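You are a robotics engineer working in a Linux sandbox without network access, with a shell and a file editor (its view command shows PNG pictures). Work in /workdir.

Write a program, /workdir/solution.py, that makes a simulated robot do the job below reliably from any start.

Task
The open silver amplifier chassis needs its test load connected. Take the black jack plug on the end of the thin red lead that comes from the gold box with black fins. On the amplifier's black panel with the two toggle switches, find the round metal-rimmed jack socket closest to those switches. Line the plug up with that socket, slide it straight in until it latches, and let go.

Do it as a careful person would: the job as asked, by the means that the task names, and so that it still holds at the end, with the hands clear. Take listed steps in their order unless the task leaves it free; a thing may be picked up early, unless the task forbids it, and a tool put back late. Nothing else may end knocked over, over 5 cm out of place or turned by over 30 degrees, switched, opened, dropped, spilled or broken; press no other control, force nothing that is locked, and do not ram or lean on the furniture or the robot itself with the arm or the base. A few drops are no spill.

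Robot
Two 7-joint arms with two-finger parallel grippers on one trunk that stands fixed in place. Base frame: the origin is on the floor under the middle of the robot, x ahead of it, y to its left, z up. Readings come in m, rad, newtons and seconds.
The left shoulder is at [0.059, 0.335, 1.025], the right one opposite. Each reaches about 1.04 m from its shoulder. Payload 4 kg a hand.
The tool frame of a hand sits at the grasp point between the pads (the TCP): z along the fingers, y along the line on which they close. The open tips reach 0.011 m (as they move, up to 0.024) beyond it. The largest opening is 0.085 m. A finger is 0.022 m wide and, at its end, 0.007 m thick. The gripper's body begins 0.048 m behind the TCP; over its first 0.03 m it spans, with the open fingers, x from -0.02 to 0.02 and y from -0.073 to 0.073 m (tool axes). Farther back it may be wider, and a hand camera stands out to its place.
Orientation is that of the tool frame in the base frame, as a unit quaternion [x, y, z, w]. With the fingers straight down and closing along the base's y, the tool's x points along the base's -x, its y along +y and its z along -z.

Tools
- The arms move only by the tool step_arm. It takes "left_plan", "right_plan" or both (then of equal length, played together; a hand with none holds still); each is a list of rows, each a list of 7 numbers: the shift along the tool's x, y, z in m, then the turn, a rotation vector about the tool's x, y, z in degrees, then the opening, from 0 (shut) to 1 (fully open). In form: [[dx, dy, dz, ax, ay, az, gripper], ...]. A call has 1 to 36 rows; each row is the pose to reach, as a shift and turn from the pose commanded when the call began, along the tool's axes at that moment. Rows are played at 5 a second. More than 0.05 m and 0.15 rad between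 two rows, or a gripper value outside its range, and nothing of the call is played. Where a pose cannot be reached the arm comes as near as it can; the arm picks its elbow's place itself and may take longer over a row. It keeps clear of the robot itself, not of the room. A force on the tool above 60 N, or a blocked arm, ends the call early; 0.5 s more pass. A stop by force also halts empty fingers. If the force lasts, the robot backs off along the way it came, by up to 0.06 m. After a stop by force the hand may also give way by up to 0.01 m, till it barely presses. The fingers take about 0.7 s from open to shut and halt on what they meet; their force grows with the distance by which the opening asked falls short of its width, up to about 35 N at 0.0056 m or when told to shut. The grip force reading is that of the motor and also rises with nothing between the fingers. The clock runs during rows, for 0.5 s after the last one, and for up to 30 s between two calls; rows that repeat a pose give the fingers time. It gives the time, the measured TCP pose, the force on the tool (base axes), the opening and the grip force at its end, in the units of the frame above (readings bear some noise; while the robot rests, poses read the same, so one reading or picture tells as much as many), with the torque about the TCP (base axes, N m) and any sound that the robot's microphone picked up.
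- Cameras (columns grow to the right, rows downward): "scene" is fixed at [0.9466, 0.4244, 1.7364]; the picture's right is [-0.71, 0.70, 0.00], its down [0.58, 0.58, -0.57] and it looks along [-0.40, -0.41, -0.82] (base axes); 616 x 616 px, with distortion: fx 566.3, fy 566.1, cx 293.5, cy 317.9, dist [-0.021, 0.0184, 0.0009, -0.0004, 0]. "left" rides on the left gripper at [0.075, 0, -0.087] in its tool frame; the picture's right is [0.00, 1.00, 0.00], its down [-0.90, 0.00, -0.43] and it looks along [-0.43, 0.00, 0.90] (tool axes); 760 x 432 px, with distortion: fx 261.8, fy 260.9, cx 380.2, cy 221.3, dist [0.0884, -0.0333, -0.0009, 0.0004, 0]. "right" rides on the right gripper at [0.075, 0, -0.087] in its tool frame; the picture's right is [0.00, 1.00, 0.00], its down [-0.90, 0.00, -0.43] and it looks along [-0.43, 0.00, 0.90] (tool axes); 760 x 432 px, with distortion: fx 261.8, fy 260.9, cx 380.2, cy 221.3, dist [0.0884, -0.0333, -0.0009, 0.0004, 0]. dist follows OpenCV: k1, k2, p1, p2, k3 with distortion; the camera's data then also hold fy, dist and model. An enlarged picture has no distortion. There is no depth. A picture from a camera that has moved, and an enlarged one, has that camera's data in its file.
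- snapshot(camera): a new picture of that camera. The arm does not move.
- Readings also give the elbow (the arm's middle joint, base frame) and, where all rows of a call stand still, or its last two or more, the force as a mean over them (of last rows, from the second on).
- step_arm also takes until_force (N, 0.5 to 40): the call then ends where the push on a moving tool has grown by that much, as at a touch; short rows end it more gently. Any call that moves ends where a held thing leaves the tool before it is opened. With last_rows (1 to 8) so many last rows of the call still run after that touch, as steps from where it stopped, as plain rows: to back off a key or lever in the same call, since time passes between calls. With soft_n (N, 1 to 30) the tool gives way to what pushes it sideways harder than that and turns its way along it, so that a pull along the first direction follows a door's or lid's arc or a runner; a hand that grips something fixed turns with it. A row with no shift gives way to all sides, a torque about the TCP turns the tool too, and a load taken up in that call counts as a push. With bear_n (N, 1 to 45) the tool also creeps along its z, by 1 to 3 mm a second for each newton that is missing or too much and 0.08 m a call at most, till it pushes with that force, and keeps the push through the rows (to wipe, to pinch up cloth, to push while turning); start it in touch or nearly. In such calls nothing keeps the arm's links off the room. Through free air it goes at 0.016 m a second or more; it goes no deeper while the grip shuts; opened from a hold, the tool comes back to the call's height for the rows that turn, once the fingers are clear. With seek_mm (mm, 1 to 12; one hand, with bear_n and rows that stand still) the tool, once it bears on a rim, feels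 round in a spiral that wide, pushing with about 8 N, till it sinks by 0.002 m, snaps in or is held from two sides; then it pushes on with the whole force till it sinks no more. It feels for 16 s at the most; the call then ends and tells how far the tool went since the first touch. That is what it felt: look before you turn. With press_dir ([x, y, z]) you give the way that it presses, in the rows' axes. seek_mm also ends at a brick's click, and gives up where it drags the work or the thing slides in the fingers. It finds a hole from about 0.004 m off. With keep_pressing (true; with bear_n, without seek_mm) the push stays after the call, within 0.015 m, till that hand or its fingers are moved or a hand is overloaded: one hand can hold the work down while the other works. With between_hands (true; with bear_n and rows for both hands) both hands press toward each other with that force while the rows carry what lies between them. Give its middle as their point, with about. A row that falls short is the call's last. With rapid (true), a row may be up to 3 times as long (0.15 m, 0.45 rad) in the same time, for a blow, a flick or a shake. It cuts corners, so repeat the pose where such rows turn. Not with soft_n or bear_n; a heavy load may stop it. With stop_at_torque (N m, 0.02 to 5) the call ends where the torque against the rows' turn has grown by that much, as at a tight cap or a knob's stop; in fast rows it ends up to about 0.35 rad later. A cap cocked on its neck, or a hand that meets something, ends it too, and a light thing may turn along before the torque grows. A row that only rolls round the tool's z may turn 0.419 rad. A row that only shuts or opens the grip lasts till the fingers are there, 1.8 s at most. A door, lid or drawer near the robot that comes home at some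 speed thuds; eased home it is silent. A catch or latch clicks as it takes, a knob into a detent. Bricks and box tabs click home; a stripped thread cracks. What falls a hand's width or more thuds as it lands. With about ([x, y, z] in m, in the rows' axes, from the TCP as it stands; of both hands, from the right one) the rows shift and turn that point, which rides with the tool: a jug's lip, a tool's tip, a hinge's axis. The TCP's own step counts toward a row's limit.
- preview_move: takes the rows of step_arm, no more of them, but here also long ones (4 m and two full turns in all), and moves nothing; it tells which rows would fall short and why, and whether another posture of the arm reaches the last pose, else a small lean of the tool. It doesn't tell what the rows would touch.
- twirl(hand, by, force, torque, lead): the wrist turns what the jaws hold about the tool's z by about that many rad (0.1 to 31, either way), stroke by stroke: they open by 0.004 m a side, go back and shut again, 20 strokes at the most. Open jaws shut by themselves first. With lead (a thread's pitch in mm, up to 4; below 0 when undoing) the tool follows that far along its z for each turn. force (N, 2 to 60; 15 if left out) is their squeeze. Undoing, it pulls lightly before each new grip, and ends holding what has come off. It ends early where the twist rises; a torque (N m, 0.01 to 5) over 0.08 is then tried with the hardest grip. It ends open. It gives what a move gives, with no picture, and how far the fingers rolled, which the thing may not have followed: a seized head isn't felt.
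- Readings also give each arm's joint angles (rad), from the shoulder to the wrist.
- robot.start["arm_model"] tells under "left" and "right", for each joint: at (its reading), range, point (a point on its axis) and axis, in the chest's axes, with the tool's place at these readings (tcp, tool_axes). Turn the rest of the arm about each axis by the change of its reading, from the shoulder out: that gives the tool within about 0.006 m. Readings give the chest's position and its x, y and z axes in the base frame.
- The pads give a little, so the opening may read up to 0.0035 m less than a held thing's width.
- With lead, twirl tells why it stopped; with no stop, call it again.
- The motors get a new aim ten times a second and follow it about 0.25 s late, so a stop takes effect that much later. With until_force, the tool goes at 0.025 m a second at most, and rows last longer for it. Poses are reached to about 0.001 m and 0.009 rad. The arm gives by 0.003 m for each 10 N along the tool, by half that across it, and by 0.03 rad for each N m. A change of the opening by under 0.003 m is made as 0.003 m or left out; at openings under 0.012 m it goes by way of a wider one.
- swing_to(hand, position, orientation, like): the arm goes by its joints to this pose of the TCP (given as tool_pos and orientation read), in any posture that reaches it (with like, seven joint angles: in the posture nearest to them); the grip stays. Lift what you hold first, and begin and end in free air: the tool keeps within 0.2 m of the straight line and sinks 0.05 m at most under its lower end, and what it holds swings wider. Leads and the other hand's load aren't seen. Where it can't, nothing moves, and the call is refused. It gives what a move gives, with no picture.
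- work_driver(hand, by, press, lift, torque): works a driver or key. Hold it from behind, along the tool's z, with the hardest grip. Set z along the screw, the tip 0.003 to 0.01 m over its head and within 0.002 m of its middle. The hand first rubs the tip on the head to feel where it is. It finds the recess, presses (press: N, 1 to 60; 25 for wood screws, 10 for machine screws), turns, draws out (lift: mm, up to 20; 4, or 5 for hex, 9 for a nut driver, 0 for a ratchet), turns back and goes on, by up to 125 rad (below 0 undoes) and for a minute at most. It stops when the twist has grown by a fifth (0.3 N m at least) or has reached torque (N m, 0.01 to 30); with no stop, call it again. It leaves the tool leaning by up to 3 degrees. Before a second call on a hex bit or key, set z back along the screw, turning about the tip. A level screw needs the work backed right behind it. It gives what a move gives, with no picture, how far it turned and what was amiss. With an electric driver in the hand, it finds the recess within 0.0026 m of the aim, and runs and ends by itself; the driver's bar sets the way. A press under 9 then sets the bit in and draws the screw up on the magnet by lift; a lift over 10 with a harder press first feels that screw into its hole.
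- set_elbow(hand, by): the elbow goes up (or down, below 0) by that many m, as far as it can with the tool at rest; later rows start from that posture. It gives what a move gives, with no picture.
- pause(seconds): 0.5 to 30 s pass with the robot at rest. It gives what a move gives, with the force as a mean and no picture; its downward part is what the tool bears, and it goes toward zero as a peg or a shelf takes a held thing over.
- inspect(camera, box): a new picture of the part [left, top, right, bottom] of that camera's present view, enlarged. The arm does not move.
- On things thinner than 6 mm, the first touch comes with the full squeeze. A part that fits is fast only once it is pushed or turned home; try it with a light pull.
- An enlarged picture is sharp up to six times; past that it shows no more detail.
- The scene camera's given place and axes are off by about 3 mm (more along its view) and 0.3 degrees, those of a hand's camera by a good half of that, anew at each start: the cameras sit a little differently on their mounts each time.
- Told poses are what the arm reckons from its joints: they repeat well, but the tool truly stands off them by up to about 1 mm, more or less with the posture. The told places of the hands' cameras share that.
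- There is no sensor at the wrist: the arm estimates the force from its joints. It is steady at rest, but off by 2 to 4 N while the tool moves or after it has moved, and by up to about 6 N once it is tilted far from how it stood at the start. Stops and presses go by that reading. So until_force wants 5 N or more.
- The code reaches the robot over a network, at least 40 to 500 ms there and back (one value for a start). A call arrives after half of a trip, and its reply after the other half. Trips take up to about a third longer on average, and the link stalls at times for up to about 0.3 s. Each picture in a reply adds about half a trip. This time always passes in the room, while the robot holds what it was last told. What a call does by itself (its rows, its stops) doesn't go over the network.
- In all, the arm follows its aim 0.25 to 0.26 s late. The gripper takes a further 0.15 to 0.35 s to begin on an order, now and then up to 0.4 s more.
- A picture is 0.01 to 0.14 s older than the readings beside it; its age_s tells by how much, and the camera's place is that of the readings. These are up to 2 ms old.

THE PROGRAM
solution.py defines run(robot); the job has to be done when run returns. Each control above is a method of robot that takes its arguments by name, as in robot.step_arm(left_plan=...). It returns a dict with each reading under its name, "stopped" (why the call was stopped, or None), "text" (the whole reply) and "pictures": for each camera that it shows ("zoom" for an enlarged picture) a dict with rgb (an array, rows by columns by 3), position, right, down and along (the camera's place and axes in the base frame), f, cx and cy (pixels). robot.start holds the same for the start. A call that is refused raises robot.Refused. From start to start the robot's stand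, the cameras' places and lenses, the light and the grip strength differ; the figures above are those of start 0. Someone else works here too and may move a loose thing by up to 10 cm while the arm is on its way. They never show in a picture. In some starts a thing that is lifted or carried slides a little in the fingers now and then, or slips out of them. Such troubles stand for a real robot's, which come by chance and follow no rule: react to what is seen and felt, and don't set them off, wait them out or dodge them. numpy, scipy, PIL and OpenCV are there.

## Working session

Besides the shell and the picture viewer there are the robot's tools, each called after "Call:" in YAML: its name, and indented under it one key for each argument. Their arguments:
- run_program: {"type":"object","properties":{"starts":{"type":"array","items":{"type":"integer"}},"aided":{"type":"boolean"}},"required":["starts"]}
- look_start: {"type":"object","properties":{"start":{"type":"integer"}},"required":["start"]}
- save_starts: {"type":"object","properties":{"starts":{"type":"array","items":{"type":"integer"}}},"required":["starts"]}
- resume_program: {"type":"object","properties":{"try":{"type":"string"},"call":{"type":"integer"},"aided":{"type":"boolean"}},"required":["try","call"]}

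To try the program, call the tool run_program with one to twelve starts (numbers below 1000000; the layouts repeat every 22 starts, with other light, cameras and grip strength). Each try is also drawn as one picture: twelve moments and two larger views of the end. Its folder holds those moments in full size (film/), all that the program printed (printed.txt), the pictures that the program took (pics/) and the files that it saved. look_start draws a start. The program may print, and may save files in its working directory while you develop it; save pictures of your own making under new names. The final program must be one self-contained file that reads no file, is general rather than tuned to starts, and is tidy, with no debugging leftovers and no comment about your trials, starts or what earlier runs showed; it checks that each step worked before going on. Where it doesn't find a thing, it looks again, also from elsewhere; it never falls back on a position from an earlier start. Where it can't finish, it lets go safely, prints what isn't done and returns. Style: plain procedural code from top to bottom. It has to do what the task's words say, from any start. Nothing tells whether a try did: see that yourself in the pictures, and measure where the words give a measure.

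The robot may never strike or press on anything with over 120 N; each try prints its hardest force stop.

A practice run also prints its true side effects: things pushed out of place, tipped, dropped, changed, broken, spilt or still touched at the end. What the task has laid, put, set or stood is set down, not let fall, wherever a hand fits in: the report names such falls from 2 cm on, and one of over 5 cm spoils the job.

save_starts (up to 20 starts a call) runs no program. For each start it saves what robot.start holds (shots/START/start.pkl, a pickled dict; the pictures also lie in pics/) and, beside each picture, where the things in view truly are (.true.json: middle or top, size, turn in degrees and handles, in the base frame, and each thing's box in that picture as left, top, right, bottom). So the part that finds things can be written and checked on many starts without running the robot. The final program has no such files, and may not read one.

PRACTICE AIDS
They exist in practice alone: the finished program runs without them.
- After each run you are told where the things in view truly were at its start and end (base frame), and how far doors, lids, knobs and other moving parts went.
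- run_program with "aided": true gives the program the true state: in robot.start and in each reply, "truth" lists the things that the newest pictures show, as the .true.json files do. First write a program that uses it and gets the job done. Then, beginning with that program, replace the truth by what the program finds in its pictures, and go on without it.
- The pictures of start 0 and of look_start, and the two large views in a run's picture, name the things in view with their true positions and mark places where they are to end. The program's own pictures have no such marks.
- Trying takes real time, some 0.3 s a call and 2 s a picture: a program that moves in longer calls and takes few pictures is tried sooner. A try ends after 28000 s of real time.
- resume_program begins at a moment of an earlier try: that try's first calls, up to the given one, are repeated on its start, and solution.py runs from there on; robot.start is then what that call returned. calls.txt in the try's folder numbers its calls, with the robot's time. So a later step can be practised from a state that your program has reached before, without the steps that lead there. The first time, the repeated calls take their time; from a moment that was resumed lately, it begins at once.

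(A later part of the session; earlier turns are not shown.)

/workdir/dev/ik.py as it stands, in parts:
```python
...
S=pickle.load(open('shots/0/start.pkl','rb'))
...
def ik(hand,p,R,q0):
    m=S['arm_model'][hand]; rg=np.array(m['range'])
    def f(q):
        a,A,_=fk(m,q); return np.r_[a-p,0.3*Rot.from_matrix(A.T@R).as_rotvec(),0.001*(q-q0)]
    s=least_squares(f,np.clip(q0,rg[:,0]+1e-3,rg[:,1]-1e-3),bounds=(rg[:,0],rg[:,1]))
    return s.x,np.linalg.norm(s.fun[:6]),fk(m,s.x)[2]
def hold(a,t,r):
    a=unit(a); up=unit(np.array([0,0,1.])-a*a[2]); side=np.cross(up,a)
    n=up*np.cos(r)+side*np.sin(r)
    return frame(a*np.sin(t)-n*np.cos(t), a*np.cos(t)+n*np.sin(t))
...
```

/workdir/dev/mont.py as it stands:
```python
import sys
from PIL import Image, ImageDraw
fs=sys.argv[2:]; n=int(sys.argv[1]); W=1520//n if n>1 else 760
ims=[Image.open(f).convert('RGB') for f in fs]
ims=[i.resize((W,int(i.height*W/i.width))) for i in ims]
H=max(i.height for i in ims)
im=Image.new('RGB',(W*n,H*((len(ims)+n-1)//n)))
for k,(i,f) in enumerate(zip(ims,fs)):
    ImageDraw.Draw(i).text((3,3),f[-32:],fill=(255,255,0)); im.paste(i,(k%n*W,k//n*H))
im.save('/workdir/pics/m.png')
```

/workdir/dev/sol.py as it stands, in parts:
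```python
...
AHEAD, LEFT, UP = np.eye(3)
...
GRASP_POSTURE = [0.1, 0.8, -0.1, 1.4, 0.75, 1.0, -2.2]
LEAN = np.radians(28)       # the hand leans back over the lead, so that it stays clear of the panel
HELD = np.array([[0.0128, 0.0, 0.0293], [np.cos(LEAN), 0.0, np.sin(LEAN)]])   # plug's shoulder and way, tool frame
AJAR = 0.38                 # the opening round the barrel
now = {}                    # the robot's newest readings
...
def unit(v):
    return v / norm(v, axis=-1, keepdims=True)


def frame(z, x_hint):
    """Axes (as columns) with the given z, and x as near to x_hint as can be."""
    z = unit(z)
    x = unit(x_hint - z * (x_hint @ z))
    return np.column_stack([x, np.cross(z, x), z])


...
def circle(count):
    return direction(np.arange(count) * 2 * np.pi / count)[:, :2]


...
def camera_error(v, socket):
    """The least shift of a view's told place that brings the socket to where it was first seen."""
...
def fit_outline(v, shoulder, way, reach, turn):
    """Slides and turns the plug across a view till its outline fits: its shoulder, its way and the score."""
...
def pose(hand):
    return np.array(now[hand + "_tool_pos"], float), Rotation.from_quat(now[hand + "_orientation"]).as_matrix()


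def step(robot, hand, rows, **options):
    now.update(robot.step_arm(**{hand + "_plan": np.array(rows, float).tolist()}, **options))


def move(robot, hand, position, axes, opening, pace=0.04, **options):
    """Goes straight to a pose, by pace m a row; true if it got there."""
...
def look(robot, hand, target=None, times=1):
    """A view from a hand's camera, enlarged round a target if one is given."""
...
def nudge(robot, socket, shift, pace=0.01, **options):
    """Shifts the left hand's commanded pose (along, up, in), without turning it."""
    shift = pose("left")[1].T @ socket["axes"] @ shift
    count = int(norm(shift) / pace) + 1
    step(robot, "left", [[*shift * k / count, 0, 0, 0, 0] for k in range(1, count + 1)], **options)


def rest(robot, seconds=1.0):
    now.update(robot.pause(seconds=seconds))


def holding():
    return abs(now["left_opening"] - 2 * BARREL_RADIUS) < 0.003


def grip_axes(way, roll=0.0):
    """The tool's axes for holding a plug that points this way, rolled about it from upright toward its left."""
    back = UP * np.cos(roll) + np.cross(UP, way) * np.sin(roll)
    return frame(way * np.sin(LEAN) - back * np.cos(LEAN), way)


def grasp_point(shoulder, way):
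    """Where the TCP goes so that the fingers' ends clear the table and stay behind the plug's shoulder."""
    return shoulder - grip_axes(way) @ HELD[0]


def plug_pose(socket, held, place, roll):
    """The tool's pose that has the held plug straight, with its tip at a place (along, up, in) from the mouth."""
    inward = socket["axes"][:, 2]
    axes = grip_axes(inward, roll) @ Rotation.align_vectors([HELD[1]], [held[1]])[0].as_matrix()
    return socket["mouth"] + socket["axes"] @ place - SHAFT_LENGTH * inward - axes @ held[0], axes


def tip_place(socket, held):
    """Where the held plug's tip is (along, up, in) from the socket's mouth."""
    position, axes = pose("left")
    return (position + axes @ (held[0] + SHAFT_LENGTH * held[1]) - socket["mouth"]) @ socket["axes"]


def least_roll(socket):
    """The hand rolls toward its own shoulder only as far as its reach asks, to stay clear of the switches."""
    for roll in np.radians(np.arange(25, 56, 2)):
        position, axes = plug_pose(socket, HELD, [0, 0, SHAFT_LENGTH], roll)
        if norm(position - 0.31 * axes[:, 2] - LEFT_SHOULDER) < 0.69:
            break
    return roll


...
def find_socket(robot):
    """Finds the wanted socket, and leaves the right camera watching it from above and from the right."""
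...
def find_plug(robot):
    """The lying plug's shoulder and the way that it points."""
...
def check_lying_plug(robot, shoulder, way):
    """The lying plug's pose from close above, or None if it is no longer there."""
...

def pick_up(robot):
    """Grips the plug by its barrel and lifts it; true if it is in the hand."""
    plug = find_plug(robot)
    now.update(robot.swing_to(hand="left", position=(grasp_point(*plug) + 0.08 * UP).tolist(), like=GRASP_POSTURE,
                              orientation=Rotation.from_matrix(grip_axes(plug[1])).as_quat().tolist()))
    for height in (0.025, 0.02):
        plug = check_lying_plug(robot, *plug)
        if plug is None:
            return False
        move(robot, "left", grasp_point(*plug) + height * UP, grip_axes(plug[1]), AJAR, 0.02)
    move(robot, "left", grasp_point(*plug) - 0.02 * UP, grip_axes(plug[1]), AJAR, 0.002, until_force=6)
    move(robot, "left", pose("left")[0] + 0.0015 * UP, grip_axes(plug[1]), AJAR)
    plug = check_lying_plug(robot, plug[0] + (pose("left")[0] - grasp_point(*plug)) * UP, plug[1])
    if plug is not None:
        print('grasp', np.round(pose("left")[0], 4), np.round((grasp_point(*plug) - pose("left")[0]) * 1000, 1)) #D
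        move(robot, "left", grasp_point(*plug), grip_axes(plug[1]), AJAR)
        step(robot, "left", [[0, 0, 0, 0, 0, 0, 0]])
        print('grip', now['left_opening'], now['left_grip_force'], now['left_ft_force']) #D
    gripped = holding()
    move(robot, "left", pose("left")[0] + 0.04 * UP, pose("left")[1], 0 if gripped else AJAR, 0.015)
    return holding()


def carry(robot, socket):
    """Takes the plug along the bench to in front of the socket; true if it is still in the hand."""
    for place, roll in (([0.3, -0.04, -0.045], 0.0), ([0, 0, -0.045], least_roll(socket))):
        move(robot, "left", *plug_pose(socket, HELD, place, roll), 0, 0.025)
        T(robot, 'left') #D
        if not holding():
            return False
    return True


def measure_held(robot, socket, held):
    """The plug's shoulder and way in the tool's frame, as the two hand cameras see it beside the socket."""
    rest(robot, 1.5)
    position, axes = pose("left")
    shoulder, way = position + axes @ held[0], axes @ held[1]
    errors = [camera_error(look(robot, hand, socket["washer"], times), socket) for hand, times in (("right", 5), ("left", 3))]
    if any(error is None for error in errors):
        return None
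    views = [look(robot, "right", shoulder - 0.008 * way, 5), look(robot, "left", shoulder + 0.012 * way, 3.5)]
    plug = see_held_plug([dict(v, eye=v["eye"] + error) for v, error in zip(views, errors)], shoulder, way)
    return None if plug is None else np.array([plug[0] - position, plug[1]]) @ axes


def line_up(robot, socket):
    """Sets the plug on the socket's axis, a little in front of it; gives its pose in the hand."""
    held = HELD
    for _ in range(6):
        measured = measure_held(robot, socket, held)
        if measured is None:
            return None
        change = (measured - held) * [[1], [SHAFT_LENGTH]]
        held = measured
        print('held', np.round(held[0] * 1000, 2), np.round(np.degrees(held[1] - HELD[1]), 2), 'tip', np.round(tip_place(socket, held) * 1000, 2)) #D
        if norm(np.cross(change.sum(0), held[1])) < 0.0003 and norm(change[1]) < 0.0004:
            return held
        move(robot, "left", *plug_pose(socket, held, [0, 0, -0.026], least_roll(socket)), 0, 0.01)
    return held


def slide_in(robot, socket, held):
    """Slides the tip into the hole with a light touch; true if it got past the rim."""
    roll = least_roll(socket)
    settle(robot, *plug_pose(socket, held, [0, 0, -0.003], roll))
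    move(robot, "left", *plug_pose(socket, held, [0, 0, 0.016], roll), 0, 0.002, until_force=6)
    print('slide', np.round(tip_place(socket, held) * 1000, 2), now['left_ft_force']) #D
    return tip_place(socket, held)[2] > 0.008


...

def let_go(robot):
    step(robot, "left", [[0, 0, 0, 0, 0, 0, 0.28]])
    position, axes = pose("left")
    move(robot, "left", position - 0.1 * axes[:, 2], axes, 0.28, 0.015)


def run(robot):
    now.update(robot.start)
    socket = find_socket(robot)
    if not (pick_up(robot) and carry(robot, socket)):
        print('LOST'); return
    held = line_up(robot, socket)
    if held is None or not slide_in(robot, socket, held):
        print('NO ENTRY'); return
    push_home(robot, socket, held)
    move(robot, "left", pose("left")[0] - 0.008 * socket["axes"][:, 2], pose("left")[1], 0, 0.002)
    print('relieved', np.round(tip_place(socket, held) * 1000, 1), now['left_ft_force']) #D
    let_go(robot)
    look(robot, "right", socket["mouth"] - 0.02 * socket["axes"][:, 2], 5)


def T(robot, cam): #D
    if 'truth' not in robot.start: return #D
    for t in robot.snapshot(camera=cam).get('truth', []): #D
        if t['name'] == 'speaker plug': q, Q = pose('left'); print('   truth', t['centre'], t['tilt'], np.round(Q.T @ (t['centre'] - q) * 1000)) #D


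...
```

Call:
run_program:
  starts: [9,10]

```text
start 9: the program ran to its end; ended at 184 s after 155 calls; force stops 0; side effects: load plug is still touched; picture: runs/016_start9/film.png
truly, at the start (base frame, m): speaker plug middle [0.628, 0.43, 0.752], turned -177.0 degrees; internal speaker jack middle [0.714, -0.274, 0.896], turned -91.0 degrees; fuse cap middle [0.694, -0.15, 0.896], turned -91.0 degrees; amplifier power switch middle [0.689, -0.207, 0.886], turned to -18.0 degrees (shut -18.0, open 18.0); amplifier standby switch middle [0.688, -0.234, 0.892], turned to 18.0 degrees (shut -18.0, open 18.0); power valve middle [0.734, -0.183, 0.831], turned -91.0 degrees; power valve middle [0.736, -0.113, 0.831], turned -91.0 degrees; rectifier valve middle [0.737, -0.047, 0.833], turned -91.0 degrees; valve shield middle [0.732, -0.268, 0.836], turned -91.0 degrees; valve shield middle [0.731, -0.313, 0.836], turned -91.0 degrees; amplifier chassis middle [0.786, -0.281, 0.858], turned -91.0 degrees; valve shield middle [0.73, -0.358, 0.836], turned -91.0 degrees
truly, at the end (base frame, m): speaker plug middle [0.635, -0.27, 0.894], turned -89.0 degrees; internal speaker jack middle [0.714, -0.274, 0.896], turned -91.0 degrees; amplifier standby switch middle [0.689, -0.234, 0.892], turned to 18.0 degrees (shut -18.0, open 18.0); amplifier power switch middle [0.689, -0.207, 0.886], turned to -18.0 degrees (shut -18.0, open 18.0); fuse cap middle [0.695, -0.15, 0.896], turned -91.0 degrees; valve shield middle [0.733, -0.268, 0.836], turned -91.0 degrees; valve shield middle [0.731, -0.313, 0.836], turned -91.0 degrees; power valve middle [0.735, -0.183, 0.831], turned -91.0 degrees; valve shield middle [0.73, -0.358, 0.836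], turned -91.0 degrees; amplifier chassis middle [0.787, -0.281, 0.858], turned -91.0 degrees; power valve middle [0.736, -0.113, 0.831], turned -91.0 degrees; valve shield middle [0.728, -0.444, 0.836], turned -91.0 degrees; valve shield middle [0.727, -0.491, 0.836], turned -91.0 degrees; rectifier valve middle [0.738, -0.047, 0.833], turned -91.0 degrees; fibreboard middle [0.804, -0.356, 0.753], turned -91.0 degrees; valve shield middle [0.726, -0.536, 0.836], turned -91.0 degrees
truly, parts that move: amplifier power switch turns from -18 (shut) to 18 (open) degrees: -18 at the start, -18 to -18 on the way, -18 at the end; amplifier standby switch turns from -18 (shut) to 18 (open) degrees: 18 at the start, 18 to 18 on the way, 18 at the end; bass knob turns from -140 (shut) to 140 (open) degrees: -50 at the start, -50 to -50 on the way, -50 at the end; treble knob turns from -140 (shut) to 140 (open) degrees: -50 at the start, -50 to -50 on the way, -50 at the end; reverb knob turns from -140 (shut) to 140 (open) degrees: -50 at the start, -50 to -50 on the way, -50 at the end; volume knob turns from -140 (shut) to 140 (open) degrees: -140 at the start, -140 to -140 on the way, -140 at the end; right power valve retainer turns from 0 (shut) to 14 (open) degrees: -0 at the start, -0 to -0 on the way, -0 at the end; left power valve retainer turns from 0 (shut) to 14 (open) degrees: -0 at the start, -0 to -0 on the way, -0 at the end
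socket [ 0.7005 -0.273   0.8972] -1.49
grasp [0.6296 0.407  0.7715] [-0.7  0.4  0. ]
grip 0.0132 30.9 [0.3, 0.3, -0.4]
held [15.83 -0.72 27.71] [ 2.23 -0.04 -4.71] tip [  3.56   6.22 -42.59]
held [15.62 -0.67 27.54] [ 2.33 -0.18 -4.94] tip [  0.74  -0.46 -26.49]
 (-1.0 -1.1|1.8) (-0.5 -1.0|1.9) (-0.1 -0.4|7.1) ( 0.4 -1.2|1.9) ( 0.6 -1.5|1.9)
 (-0.7 -0.5|7.1) ( 0.4 -1.1|2.0) ( 1.0 -0.9|2.0) ( 1.2 -1.4|1.9) ( 2.4 -2.3|2.0)
 ( 0.1 -1.3|1.9) ( 0.8 -1.9|2.1) ( 1.6 -2.6|2.1) ( 2.4 -2.9|2.0) ( 2.8 -2.7|2.0)
 ( 0.6 -1.9|2.1) ( 2.1 -2.6|2.0) ( 2.2 -1.8|2.1) ( 2.7 -1.8|2.0) ( 3.6 -2.6|2.1)
 ( 1.6 -1.6|2.3) ( 1.8 -2.2|2.1) ( 2.7 -1.7|2.4) ( 2.8 -1.6|2.1) ( 3.6 -1.8|2.2)
[[-0.16828317  0.09783902 -0.58476844]
 [ 0.35614846 -0.00672051 -0.8787202 ]]

start 10: the program ran to its end; ended at 204 s after 175 calls; force stops 0; side effects: load plug is still touched; picture: runs/016_start10/film.png
truly, at the start (base frame, m): speaker plug middle [0.628, 0.33, 0.752], turned -177.0 degrees; internal speaker jack middle [0.714, -0.374, 0.896], turned -91.0 degrees; fuse cap middle [0.694, -0.25, 0.896], turned -91.0 degrees; amplifier power switch middle [0.689, -0.307, 0.886], turned to -18.0 degrees (shut -18.0, open 18.0); amplifier standby switch middle [0.688, -0.334, 0.892], turned to 18.0 degrees (shut -18.0, open 18.0)
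truly, at the end (base frame, m): speaker plug middle [0.635, -0.373, 0.894], turned -101.0 degrees; internal speaker jack middle [0.714, -0.374, 0.896], turned -91.0 degrees; amplifier standby switch middle [0.689, -0.334, 0.892], turned to 18.0 degrees (shut -18.0, open 18.0); amplifier power switch middle [0.689, -0.307, 0.886], turned to -18.0 degrees (shut -18.0, open 18.0); fuse cap middle [0.695, -0.25, 0.896], turned -91.0 degrees; valve shield middle [0.733, -0.368, 0.836], turned -91.0 degrees; valve shield middle [0.731, -0.413, 0.836], turned -91.0 degrees; power valve middle [0.735, -0.283, 0.831], turned -91.0 degrees; valve shield middle [0.73, -0.458, 0.836], turned -91.0 degrees; amplifier chassis middle [0.787, -0.381, 0.858], turned -91.0 degrees; power valve middle [0.736, -0.213, 0.831], turned -91.0 degrees; valve shield middle [0.728, -0.544, 0.836], turned -91.0 degrees; valve shield middle [0.727, -0.591, 0.836], turned -91.0 degrees; rectifier valve middle [0.738, -0.147, 0.833], turned -91.0 degrees; fibreboard middle [0.804, -0.456, 0.753], turned -91.0 degrees; bass knob middle [0.882, -0.314, 0.89], turned to -50.0 degrees (shut -140.0, open 140.0)
truly, parts that move: amplifier power switch turns from -18 (shut) to 18 (open) degrees: -18 at the start, -18 to -18 on the way, -18 at the end; amplifier standby switch turns from -18 (shut) to 18 (open) degrees: 18 at the start, 18 to 18 on the way, 18 at the end; reverb knob turns from -140 (shut) to 140 (open) degrees: -50 at the start, -50 to -50 on the way, -50 at the end; bass knob turns from -140 (shut) to 140 (open) degrees: -50 at the start, -50 to -50 on the way, -50 at the end; treble knob turns from -140 (shut) to 140 (open) degrees: -50 at the start, -50 to -50 on the way, -50 at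 the end; right power valve retainer turns from 0 (shut) to 14 (open) degrees: -0 at the start, -0 to -0 on the way, -0 at the end; left power valve retainer turns from 0 (shut) to 14 (open) degrees: -0 at the start, -0 to -0 on the way, -0 at the end; rectifier retainer turns from 0 (shut) to 14 (open) degrees: -0 at the start, -0 to -0 on the way, -0 at the end
socket [ 0.6993 -0.3733  0.8954] -0.85
grasp [0.6269 0.3106 0.7711] [0.6 0.4 0. ]
grip 0.0132 38.8 [1.1, -0.8, -0.8]
held [10.73  0.2  27.59] [ 0.73  0.01 -1.42] tip [  1.01   0.86 -48.19]
held [10.76  0.3  27.25] [ 0.79  0.01 -1.55] tip [  0.45   0.74 -26.03]
held [10.82  0.7  27.27] [ 0.8   0.15 -1.56] tip [ -0.43   0.32 -25.32]
held [10.89  0.51 27.4 ] [ 0.81  0.29 -1.58] tip [ -0.12  -0.41 -26.7 ]
 (-1.2 -1.1|2.2) (-0.8 -1.1|2.1) (-0.2 -1.2|2.3) ( 0.7 -1.6|2.3) ( 1.3 -1.8|2.1)
 (-0.9 -1.4|2.3) (-0.7 -1.3|2.3) (-0.3 -1.3|2.3) ( 0.1 -1.2|2.2) ( 0.8 -1.1|2.2)
 (-2.1 -0.8|2.4) (-0.9 -0.9|2.4) ( 0.0 -1.1|2.5) ( 0.6 -0.9|2.4) ( 1.3 -1.8|2.5)
 (-1.7 -1.2|2.3) (-0.5 -1.0|2.5) (-0.5 -1.5|2.6) ( 0.6 -0.8|2.3) ( 0.8 -0.6|2.4)
 (-0.9 -0.7|2.7) (-0.7 -0.6|2.3) (-0.1 -0.5|2.7) ( 0.7 -0.1|2.6) ( 0.8 -0.1|2.7)
[[-1.04004928  0.04250907  0.98421191]
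 [-2.50002091 -0.30886181  4.54343889]]
```

```bash
cd /workdir; python3 - <<'E'
s=open('dev/sol.py').read()
a=s.index('def slide_in'); b=s.index('def let_go')
s=s[:a]+'''def slide_in(robot, socket, held, offset):
    """Slides the tip into the hole with a light touch; true if it got past the rim."""
    steps = 6
    for k in range(steps):      # each stop lands a little off, so the sideways error is averaged over them
        place = tip_place(socket, held)
        nudge(robot, socket, [*(offset - place[:2]) / (k + 1), (-0.002 - place[2]) / (steps - k)])
        rest(robot, 0.5)
    nudge(robot, socket, [0, 0, 0.014], 0.001, until_force=5)
    print('slide', np.round(offset * 1000, 1), np.round(tip_place(socket, held) * 1000, 2), now['left_ft_force']) #D
    return tip_place(socket, held)[2] > 0.006


def push_home(robot, socket, held):
    """Pushes straight on, a little harder each time, till the latch is heard; true if it was."""
    for force in (12, 16, 20, 24, 28):
        inward = pose("left")[1].T @ socket["axes"][:, 2]
        step(robot, "left", np.zeros((12, 7)), bear_n=force, soft_n=2, press_dir=inward.tolist())
        heard = [line for line in now["text"].split("\\n") if not line.startswith(('left', 'right', 'chest', 'clock'))]
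        print('  push', force, np.round(tip_place(socket, held) * 1000, 1), now['left_ft_force'], now.get('left_mean force'), heard) #D
        if "heard" in now["text"]:
            return True
    return False


'''+s[b:]
a=s.index('    if held is None or not slide_in'); b=s.index('    let_go(robot)\n    look')
s=s[:a]+'''    for offset in [np.zeros(2), *0.0006 * circle(3)]:
        if slide_in(robot, socket, held, offset):
            break
        nudge(robot, socket, [0, 0, -0.016])
    else:
        print('NO ENTRY'); return
    push_home(robot, socket, held)
    rest(robot)
    print('relieved', np.round(tip_place(socket, held) * 1000, 1), now['left_ft_force']) #D
'''+s[b:]
s=s.replace('pose("left")[0] + 0.0015 * UP','pose("left")[0] + 0.001 * UP')
open('dev/sol.py','w').write(s)
E
cp dev/sol.py solution.py
```

```text
(no output)
```

Call:
run_program:
  starts: [9,10]

```text
start 9: the program ran to its end; ended at 93 s after 77 calls; force stops 0; side effects: none; picture: runs/017_start9/film.png
truly, at the start (base frame, m): speaker plug middle [0.628, 0.43, 0.752], turned -177.0 degrees; internal speaker jack middle [0.714, -0.274, 0.896], turned -91.0 degrees; fuse cap middle [0.694, -0.15, 0.896], turned -91.0 degrees; amplifier power switch middle [0.689, -0.207, 0.886], turned to -18.0 degrees (shut -18.0, open 18.0); amplifier standby switch middle [0.688, -0.234, 0.892], turned to 18.0 degrees (shut -18.0, open 18.0); power valve middle [0.734, -0.183, 0.831], turned -91.0 degrees; power valve middle [0.736, -0.113, 0.831], turned -91.0 degrees; rectifier valve middle [0.737, -0.047, 0.833], turned -91.0 degrees; valve shield middle [0.732, -0.268, 0.836], turned -91.0 degrees; valve shield middle [0.731, -0.313, 0.836], turned -91.0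 degrees; amplifier chassis middle [0.786, -0.281, 0.858], turned -91.0 degrees; valve shield middle [0.73, -0.358, 0.836], turned -91.0 degrees
truly, at the end (base frame, m): speaker plug middle [0.694, -0.274, 0.896], turned -90.0 degrees; internal speaker jack middle [0.715, -0.274, 0.896], turned -91.0 degrees; amplifier standby switch middle [0.689, -0.234, 0.892], turned to 18.0 degrees (shut -18.0, open 18.0); amplifier power switch middle [0.69, -0.207, 0.886], turned to -18.0 degrees (shut -18.0, open 18.0); fuse cap middle [0.696, -0.15, 0.896], turned -91.0 degrees; amplifier chassis middle [0.788, -0.281, 0.858], turned -91.0 degrees; valve shield middle [0.733, -0.268, 0.836], turned -91.0 degrees; power valve middle [0.736, -0.183, 0.831], turned -91.0 degrees; valve shield middle [0.732, -0.313, 0.836], turned -91.0 degrees; power valve middle [0.737, -0.113, 0.831], turned -91.0 degrees; valve shield middle [0.731, -0.358, 0.836], turned -91.0 degrees; valve shield middle [0.728, -0.491, 0.836], turned -91.0 degrees; bass knob middle [0.883, -0.215, 0.89], turned to -50.0 degrees (shut -140.0, open 140.0); rectifier valve middle [0.739, -0.047, 0.833], turned -91.0 degrees; valve shield middle [0.726, -0.536, 0.836], turned -91.0 degrees; treble knob middle [0.881, -0.315, 0.89], turned to -50.0 degrees (shut -140.0, open 140.0)
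truly, parts that move: amplifier power switch turns from -18 (shut) to 18 (open) degrees: -18 at the start, -18 to -18 on the way, -18 at the end; amplifier standby switch turns from -18 (shut) to 18 (open) degrees: 18 at the start, 18 to 18 on the way, 18 at the end; bass knob turns from -140 (shut) to 140 (open) degrees: -50 at the start, -50 to -50 on the way, -50 at the end; treble knob turns from -140 (shut) to 140 (open) degrees: -50 at the start, -50 to -50 on the way, -50 at the end; reverb knob turns from -140 (shut) to 140 (open) degrees: -50 at the start, -50 to -50 on the way, -50 at the end; volume knob turns from -140 (shut) to 140 (open) degrees: -140 at the start, -140 to -140 on the way, -140 at the end; right power valve retainer turns from 0 (shut) to 14 (open) degrees: -0 at the start, -0 to -0 on the way, -0 at the end; left power valve retainer turns from 0 (shut) to 14 (open) degrees: -0 at the start, -0 to -0 on the way, -0 at the end
socket [ 0.7008 -0.273   0.8971] -1.27
grasp [0.6296 0.4066 0.7713] [-0.1  0.7  0. ]
grip 0.0132 31.1 [-0.6, -0.2, -1.5]
held [15.58 -0.67 27.99] [ 1.81 -0.32 -3.72] tip [  3.41   3.98 -44.12]
held [15.3  -0.62 27.85] [ 1.96 -0.18 -4.07] tip [  0.65   0.33 -25.48]
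slide [0. 0.] [-0.12 -0.39 11.76] [-1.0, 1.7, 1.7]
  push 12 [-0.7 -1.  21.3] [-11.9, 4.2, 1.3] [-8.42, 2.35, 1.12] []
  push 16 [-1.2 -2.2 23.1] [-17.1, 1.5, 1.1] [-14.57, 2.37, 1.31] []
  push 20 [-2. -4. 34.] [-18.4, 3.0, 1.2] [-16.11, 1.41, 0.66] ['heard: snap']
relieved [-1.9 -4.  34.2] [-16.7, 1.1, 1.2]

start 10: the program ran to its end; ended at 100 s after 77 calls; force stops 0; side effects: none; picture: runs/017_start10/film.png
truly, at the start (base frame, m): speaker plug middle [0.628, 0.33, 0.752], turned -177.0 degrees; internal speaker jack middle [0.714, -0.374, 0.896], turned -91.0 degrees; fuse cap middle [0.694, -0.25, 0.896], turned -91.0 degrees; amplifier power switch middle [0.689, -0.307, 0.886], turned to -18.0 degrees (shut -18.0, open 18.0); amplifier standby switch middle [0.688, -0.334, 0.892], turned to 18.0 degrees (shut -18.0, open 18.0)
truly, at the end (base frame, m): speaker plug middle [0.694, -0.374, 0.896], turned -91.0 degrees; internal speaker jack middle [0.715, -0.374, 0.896], turned -91.0 degrees; amplifier power switch middle [0.69, -0.307, 0.886], turned to -18.0 degrees (shut -18.0, open 18.0); fuse cap middle [0.696, -0.25, 0.896], turned -91.0 degrees; amplifier standby switch middle [0.689, -0.334, 0.892], turned to 17.7 degrees (shut -18.0, open 18.0); power valve middle [0.736, -0.283, 0.831], turned -91.0 degrees; valve shield middle [0.733, -0.367, 0.836], turned -91.0 degrees; power valve middle [0.737, -0.213, 0.831], turned -91.0 degrees; amplifier chassis middle [0.788, -0.381, 0.858], turned -91.0 degrees; valve shield middle [0.732, -0.413, 0.836], turned -91.0 degrees; rectifier valve middle [0.739, -0.147, 0.833], turned -91.0 degrees; valve shield middle [0.731, -0.458, 0.836], turned -91.0 degrees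; valve shield middle [0.729, -0.544, 0.836], turned -91.0 degrees; valve shield middle [0.728, -0.59, 0.836], turned -91.0 degrees; bass knob middle [0.883, -0.314, 0.89], turned to -50.0 degrees (shut -140.0, open 140.0); reverb knob middle [0.886, -0.214, 0.89], turned to -50.0 degrees (shut -140.0, open 140.0)
truly, parts that move: amplifier power switch turns from -18 (shut) to 18 (open) degrees: -18 at the start, -18 to -18 on the way, -18 at the end; amplifier standby switch turns from -18 (shut) to 18 (open) degrees: 18 at the start, 17.7 to 18 on the way, 17.7 at the end; reverb knob turns from -140 (shut) to 140 (open) degrees: -50 at the start, -50 to -50 on the way, -50 at the end; bass knob turns from -140 (shut) to 140 (open) degrees: -50 at the start, -50 to -50 on the way, -50 at the end; treble knob turns from -140 (shut) to 140 (open) degrees: -50 at the start, -50 to -50 on the way, -50 at the end; right power valve retainer turns from 0 (shut) to 14 (open) degrees: -0 at the start, -0 to -0 on the way, -0 at the end; left power valve retainer turns from 0 (shut) to 14 (open) degrees: -0 at the start, -0 to -0 on the way, -0 at the end; rectifier retainer turns from 0 (shut) to 14 (open) degrees: -0 at the start, -0 to -0 on the way, -0 at the end
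socket [ 0.6993 -0.3736  0.8954] -0.89
grasp [0.6284 0.3103 0.7713] [-1.1  0.8  0. ]
grip 0.0132 38.7 [-0.4, -1.5, -0.3]
held [ 9.88  0.5  28.01] [ 0.04 -0.43 -0.08] tip [  0.82   0.15 -47.13]
held [10.37  0.55 28.15] [-0.09 -0.29  0.16] tip [ -1.01   0.73 -25.64]
slide [0. 0.] [ 0.06 -0.3  11.97] [1.0, 0.9, -0.9]
  push 12 [ 0.6 -0.8 21.8] [-10.1, 1.4, -1.5] [-8.43, 3.03, -1.18] []
  push 16 [-0.  -0.8 23.3] [-14.7, 1.4, -1.5] [-14.48, 2.91, -1.09] []
  push 20 [ 1.  -0.4 34.6] [-19.2, 2.0, -2.1] [-17.1, 1.6, -1.81] ['heard: snap']
relieved [ 1.  -0.4 34.8] [-18.7, 2.0, -1.7]
```

```bash
cd /workdir; ls runs/017_start10/film; tail -8 runs/017_start10/calls.txt; python3 dev/mont.py 2 $(ls runs/017_start10/pics/*zoom.png | tail -3)  $(ls runs/017_start9/pics/*zoom.png | tail -1)
```

```text
00_0s.png
01_7s.png
02_17s.png
03_38s.png
04_45s.png
05_55s.png
06_67s.png
07_73s.png
08_78s.png
09_85s.png
10_97s.png
11_100s.png
70 88.2 s step_arm
71 91.2 s step_arm
72 94.2 s step_arm
73 95.7 s pause
74 97.4 s step_arm
75 99.4 s step_arm
76 99.5 s snapshot
77 99.6 s inspect
```

View /workdir/pics/m.png

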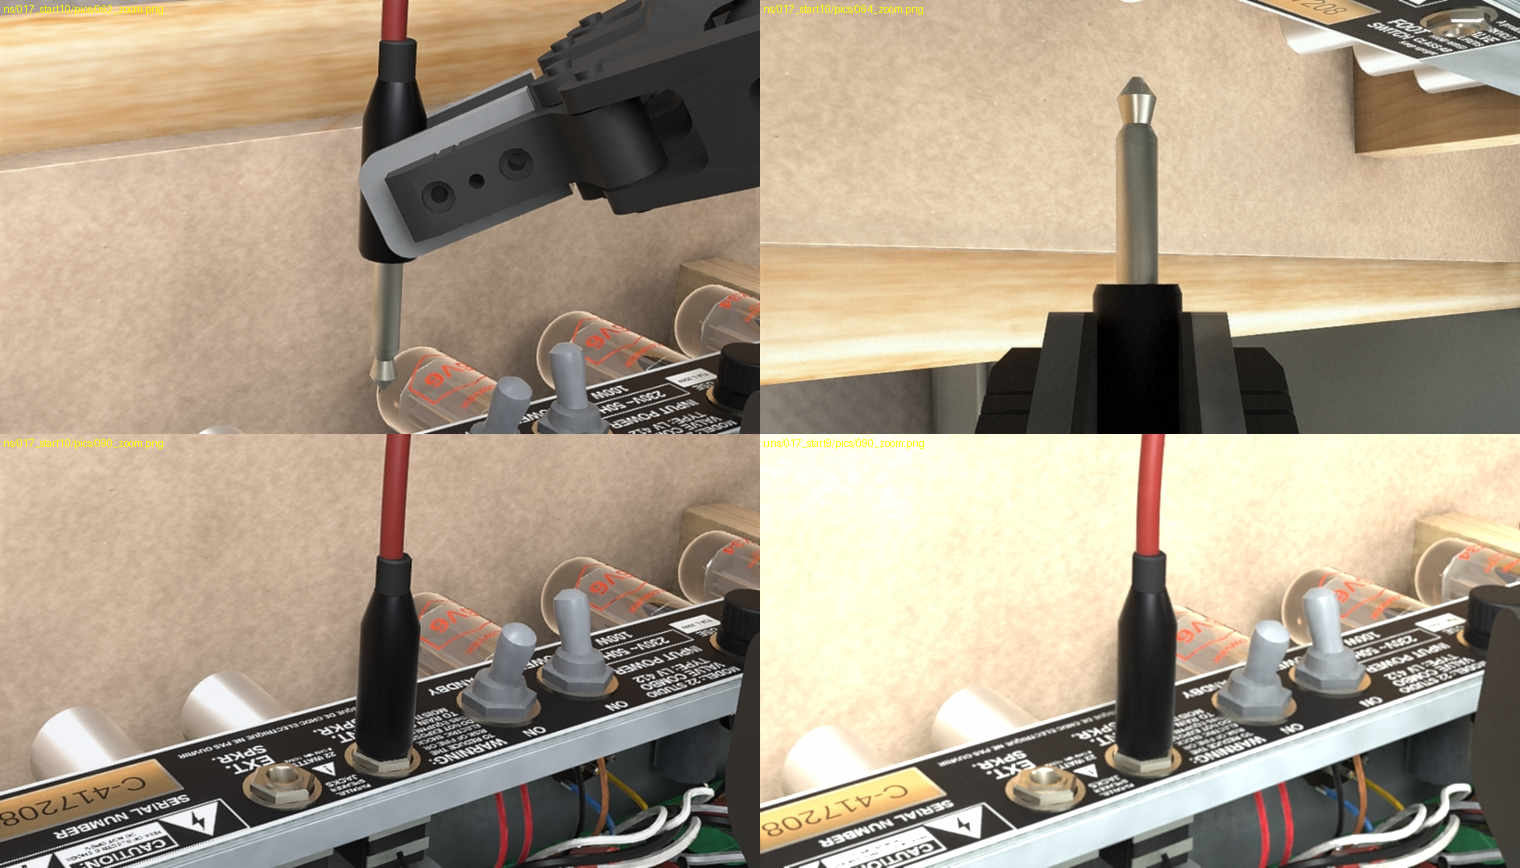

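```bash
cd /workdir; cat > dev/eC.py <<'E'

def run(robot):
    now.update(robot.start)
    A = frame(np.array([1, -0.0155, 0]), LEFT)
    socket = {"axes": A}
    p0 = pose("left")[0]
    look(robot, "left", np.array([0.68, -0.345, 0.9]), 2.5)
    for k in range(6):
        F = np.array(now["left_mean force"]) @ A
        print(np.round((pose("left")[0] - p0) @ A * 1000, 1), F)
        if F[2] > -3: break
        nudge(robot, socket, 0.0004 * F); rest(robot, 0.5)
    look(robot, "left", np.array([0.68, -0.345, 0.9]), 2.5)
    step(robot, "left", [[0, 0, 0, 0, 0, 0, 0.21]]); rest(robot)
    print(np.round((pose("left")[0] - p0) @ A * 1000, 1), now["left_mean force"], now["left_opening"])
    look(robot, "left", np.array([0.68, -0.345, 0.9]), 2.5)
    move(robot, "left", pose("left")[0] - 0.01 * pose("left")[1][:, 2] - 0.01 * A[:, 2], pose("left")[1], 0.21, 0.004)
    look(robot, "left", np.array([0.68, -0.345, 0.9]), 2.5)
E
cat dev/sol.py dev/eC.py > solution.py; python3 - <<'E'
import sys; sys.path.insert(0,'dev')
from ik import *
np.set_printoptions(precision=2,suppress=True,linewidth=200)
a=unit([1,-0.0175,0])
for t in (28,32):
  for r in (45,41,38,35,32):
    R=hold(a,np.radians(t),np.radians(r)); p=np.array([0.70,-0.374,0.896])-R@[0.015,0,0.029]
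    q,e,pts=ik('left',p,R,np.array([0.693,1.094,-0.49,0.939,0.871,0.37,-1.611]))
    print(t,r,q,round(e,4),round(np.linalg.norm(p-0.31*R[:,2]-[0.059,0.335,1.025]),3))
print(S['arm_model']['left']['range'])
E
```

```text
28 45 [ 0.63  1.22 -0.65  0.71  0.82  0.45 -1.37] 0.0 0.692
28 41 [ 0.67  1.24 -0.65  0.61  0.79  0.57 -1.3 ] 0.0 0.704
28 38 [ 0.7   1.26 -0.65  0.52  0.77  0.67 -1.24] 0.0 0.714
28 35 [ 0.75  1.29 -0.64  0.39  0.75  0.78 -1.18] 0.0 0.724
28 32 [ 0.81  1.35 -0.64  0.21  0.73  0.91 -1.09] 0.0 0.735
32 45 [ 0.69  1.18 -0.49  0.78  0.88  0.37 -1.57] 0.0 0.684
32 41 [ 0.71  1.21 -0.53  0.69  0.86  0.49 -1.48] 0.0 0.695
32 38 [ 0.73  1.23 -0.54  0.6   0.84  0.59 -1.41] 0.0 0.705
32 35 [ 0.76  1.25 -0.55  0.51  0.82  0.69 -1.34] 0.0 0.715
32 32 [ 0.8   1.29 -0.56  0.38  0.8   0.79 -1.26] 0.0 0.725
[[-3.05433, 3.05433], [-2.19911, 2.19911], [-3.05433, 3.05433], [0.03491, 2.53073], [-3.05433, 3.05433], [-2.04204, 2.04204], [-3.05433, 3.05433]]
```

Call:
resume_program:
  try: "017_start10"
  call: 73

```text
start 10: the program ran to its end; ended at 110 s after 19 calls; force stops 0; side effects: none; picture: runs/018_start10/film.png
truly, at the start (base frame, m): speaker plug middle [0.628, 0.33, 0.752], turned -177.0 degrees; internal speaker jack middle [0.714, -0.374, 0.896], turned -91.0 degrees; fuse cap middle [0.694, -0.25, 0.896], turned -91.0 degrees; amplifier power switch middle [0.689, -0.307, 0.886], turned to -18.0 degrees (shut -18.0, open 18.0); amplifier standby switch middle [0.688, -0.334, 0.892], turned to 18.0 degrees (shut -18.0, open 18.0)
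truly, at the end (base frame, m): speaker plug middle [0.695, -0.373, 0.896], turned -92.0 degrees; internal speaker jack middle [0.716, -0.374, 0.896], turned -92.0 degrees; amplifier standby switch middle [0.69, -0.334, 0.892], turned to 17.8 degrees (shut -18.0, open 18.0); amplifier power switch middle [0.691, -0.307, 0.886], turned to -18.0 degrees (shut -18.0, open 18.0); driver valve middle [0.734, -0.367, 0.843], turned -92.0 degrees; fuse cap middle [0.696, -0.25, 0.896], turned -92.0 degrees; valve shield middle [0.734, -0.367, 0.836], turned -92.0 degrees; valve shield middle [0.733, -0.413, 0.836], turned -92.0 degrees; power valve middle [0.736, -0.283, 0.831], turned -92.0 degrees; amplifier chassis middle [0.788, -0.381, 0.858], turned -92.0 degrees; preamp valve middle [0.731, -0.458, 0.843], turned -92.0 degrees; valve shield middle [0.731, -0.458, 0.836], turned -92.0 degrees; power valve middle [0.738, -0.213, 0.831], turned -92.0 degrees; valve shield middle [0.729, -0.544, 0.836], turned -92.0 degrees; bass knob middle [0.884, -0.314, 0.89], turned to -50.0 degrees (shut -140.0, open 140.0); treble knob middle [0.881, -0.414, 0.89], turned to -50.0 degrees (shut -140.0, open 140.0)
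truly, parts that move: amplifier power switch turns from -18 (shut) to 18 (open) degrees: -18 at the start, -18 to -18 on the way, -18 at the end; amplifier standby switch turns from -18 (shut) to 18 (open) degrees: 18 at the start, 17.7 to 18 on the way, 17.8 at the end; reverb knob turns from -140 (shut) to 140 (open) degrees: -50 at the start, -50 to -50 on the way, -50 at the end; bass knob turns from -140 (shut) to 140 (open) degrees: -50 at the start, -50 to -50 on the way, -50 at the end; treble knob turns from -140 (shut) to 140 (open) degrees: -50 at the start, -50 to -50 on the way, -50 at the end; volume knob turns from -140 (shut) to 140 (open) degrees: -140 at the start, -140 to -140 on the way, -140 at the end
[0. 0. 0.] [  1.70545015  -1.75       -19.01871551]
[ 0.6  0.  -0. ] [-6.50322385 -3.02       -6.61000602]
[0.5 0.2 0.1] [-2.88288371 -2.08       -6.61611529]
[0.5 0.1 0.1] [-4.08422441 -1.73       -3.46711854]
[ 0.4  0.  -0. ] [-2.90499106 -1.27       -2.23524651]
[ 2.5 -1.7  2.5] [-0.82, -0.67, -0.36] 0.0175
```

```bash
cd /workdir; python3 dev/mont.py 2 $(ls runs/018_start10/pics/*zoom.png | tail -4)
```

```text
(no output)
```

View /workdir/pics/m.png

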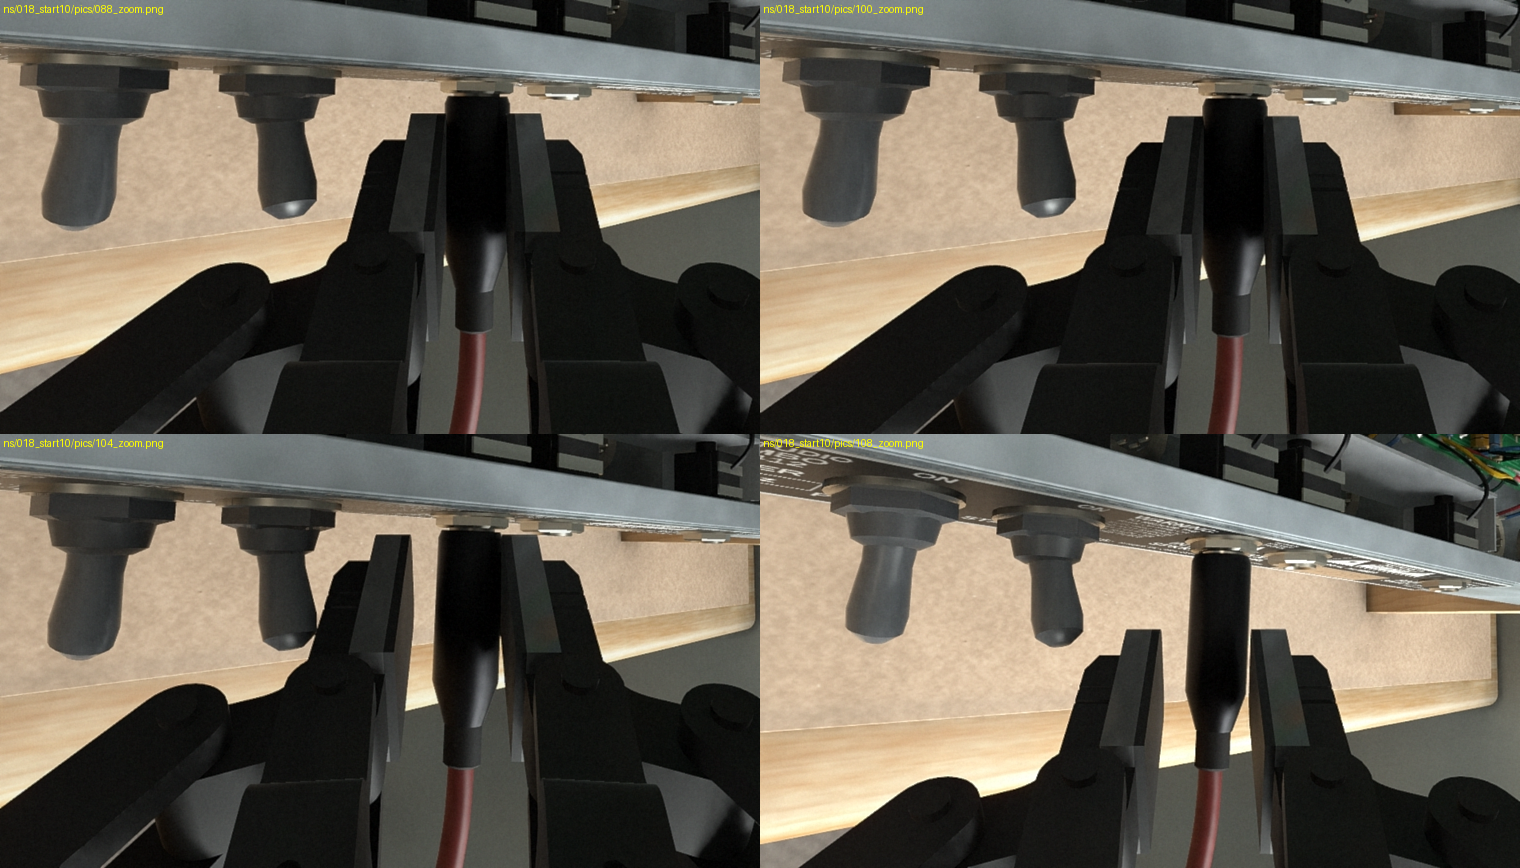

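```bash
cd /workdir; python3 - <<'E'
s=open('dev/sol.py').read()
s=s.replace('HELD = np.array([[0.0128, 0.0, 0.0293]','HELD = np.array([[0.0152, 0.0, 0.0295]')
s=s.replace("LEFT_SHOULDER) < 0.69:","LEFT_SHOULDER) < 0.715:").replace("np.arange(25, 56, 2)","np.arange(25, 50)")
a=s.index('def pick_up'); b=s.index('def measure_held')
s=s[:a]+'''def pick_up(robot):
    """Grips the plug by its barrel and lifts it; gives the hand's pose over the spot, or None if it was missed."""
    plug = find_plug(robot)
    now.update(robot.swing_to(hand="left", position=(grasp_point(*plug) + 0.08 * UP).tolist(), like=GRASP_POSTURE,
                              orientation=Rotation.from_matrix(grip_axes(plug[1])).as_quat().tolist()))
    for height in (0.025, 0.02):
        plug = check_lying_plug(robot, *plug)
        if plug is None:
            return None
        move(robot, "left", grasp_point(*plug) + height * UP, grip_axes(plug[1]), AJAR, 0.02)
    move(robot, "left", grasp_point(*plug) - 0.02 * UP, grip_axes(plug[1]), AJAR, 0.002, until_force=6)
    move(robot, "left", pose("left")[0] + 0.001 * UP, grip_axes(plug[1]), AJAR)
    plug = check_lying_plug(robot, plug[0] + (pose("left")[0] - grasp_point(*plug)) * UP, plug[1])
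    if plug is not None:
        move(robot, "left", grasp_point(*plug), grip_axes(plug[1]), AJAR)
        step(robot, "left", np.zeros((1, 7)))
        print('grip', np.round(pose("left")[0], 3), now['left_opening'], now['left_grip_force']) #D
    move(robot, "left", pose("left")[0] + 0.04 * UP, pose("left")[1], 0 if holding() else AJAR, 0.015)
    return pose("left") if holding() else None


def socket_unmoved(robot, socket):
    error = camera_error(look(robot, "right", socket["washer"], 5), socket)
    return error is not None and norm(error) < 0.004


def waiting_pose(socket):
    """Beyond the amplifier's end, low over the bench."""
    return plug_pose(socket, HELD, [0.3, -0.04, -0.05], 0.0)


def carry(robot, socket):
    """Takes the plug along the bench to in front of the socket; gives the socket, found anew if it was moved."""
    for waiting in (True, False):
        if not socket_unmoved(robot, socket):
            socket = find_socket(robot)
        goal = waiting_pose(socket) if waiting else plug_pose(socket, HELD, [0, 0, -0.045], least_roll(socket))
        if holding():
            move(robot, "left", *goal, 0, 0.025)
            if now["stopped"]: print('carry', now["stopped"], np.round(pose("left")[0], 3)) #D
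    return socket


'''+s[b:]
a=s.index('def line_up'); b=s.index('def slide_in')
s=s[:a]+'''def line_up(robot, socket, held):
    """Sets the plug on the socket's axis, a little in front of it; gives its pose in the hand, if that is fit to push."""
    for _ in range(2):
        held = measure_held(robot, socket, held) if holding() else None
        if held is not None: print('held', np.round(held[0] * 1000, 1), np.round(np.degrees(held[1] - HELD[1]), 1)) #D
        if held is None or (held[0] - HELD[0]) @ HELD[1] < -0.006 or norm(held[1] - HELD[1]) > np.radians(14):
            return None
        move(robot, "left", *plug_pose(socket, held, [0, 0, -0.025], least_roll(socket)), 0, 0.01)
    return held


'''+s[b:]
a=s.index('def push_home'); b=s.index('def T(')
s=s[:a]+'''def enter(robot, socket):
    """Gets the plug's tip into the socket, measuring anew after a few misses; gives its pose in the hand."""
    held = HELD
    for side in (1, -1, 1.5, -1.5):
        held = line_up(robot, socket, held)
        if held is None:
            return None
        for offset in (np.zeros(2), *0.0006 * side * circle(3)):
            if slide_in(robot, socket, held, offset):
                return held
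            nudge(robot, socket, [0, 0, -0.025 - tip_place(socket, held)[2]])
    return None


def push_home(robot, socket):
    """Pushes straight on, a little harder each time, and eases off; true if the latch was heard."""
    for force in (16, 20, 23, 26):
        step(robot, "left", np.zeros((12, 7)), bear_n=force, soft_n=2, press_dir=(pose("left")[1].T @ socket["axes"][:, 2]).tolist())
        latched = "heard: snap" in now["text"]
        if latched:
            break
    step(robot, "left", np.zeros((12, 7)), soft_n=1)
    print('push', force, latched, now.get('left_mean force')) #D
    return latched


def let_go(robot, way):
    """Opens only a little, as the switches are near, and draws the hand back over the lead."""
    before = pose("left")[0] #D
    step(robot, "left", [[0, 0, 0, 0, 0, 0, 0.21]])
    position, axes = pose("left")
    print('spring', np.round((position - before) @ axes * 1000, 1)) #D
    move(robot, "left", position - 0.012 * (axes[:, 2] + way), axes, 0.21, 0.004)
    move(robot, "left", position - 0.012 * way - 0.12 * axes[:, 2], axes, AJAR, 0.02)


def seated(robot, socket):
    """Whether the right camera shows the barrel right against the socket's mouth."""
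    inward = socket["axes"][:, 2]
    v = look(robot, "right", socket["mouth"] - 0.015 * inward, 5)
    error = camera_error(v, socket)
    if error is None:
        return False
    shoulder, _, score = fit_outline(dict(v, eye=v["eye"] + error), socket["mouth"], inward, 0.012, 0.1)
    print('seated', np.round((shoulder - socket["mouth"]) @ socket["axes"] * 1000, 1), round(score, 2)) #D
    return score > 0.6 and norm(shoulder - socket["mouth"]) < 0.003


def run(robot):
    now.update(robot.start)
    socket = find_socket(robot)
    spot = pick_up(robot)
    if spot is None:
        print('MISSED'); return
    socket = carry(robot, socket)
    held = enter(robot, socket)
    if held is None:
        print('NO ENTRY', now["left_opening"]); rest(robot, 3); robot.snapshot(camera="scene"); return
    push_home(robot, socket)
    let_go(robot, socket["axes"][:, 2])
    seated(robot, socket)


'''+s[b:]
s=s.replace("np.round(tip_place(socket, held) * 1000, 2), now['left_ft_force']) #D","np.round(tip_place(socket, held) * 1000, 1)) #D")
open('dev/sol.py','w').write(s)
E
cp dev/sol.py solution.py; python3 -c "import solution"
```

```text
(no output)
```

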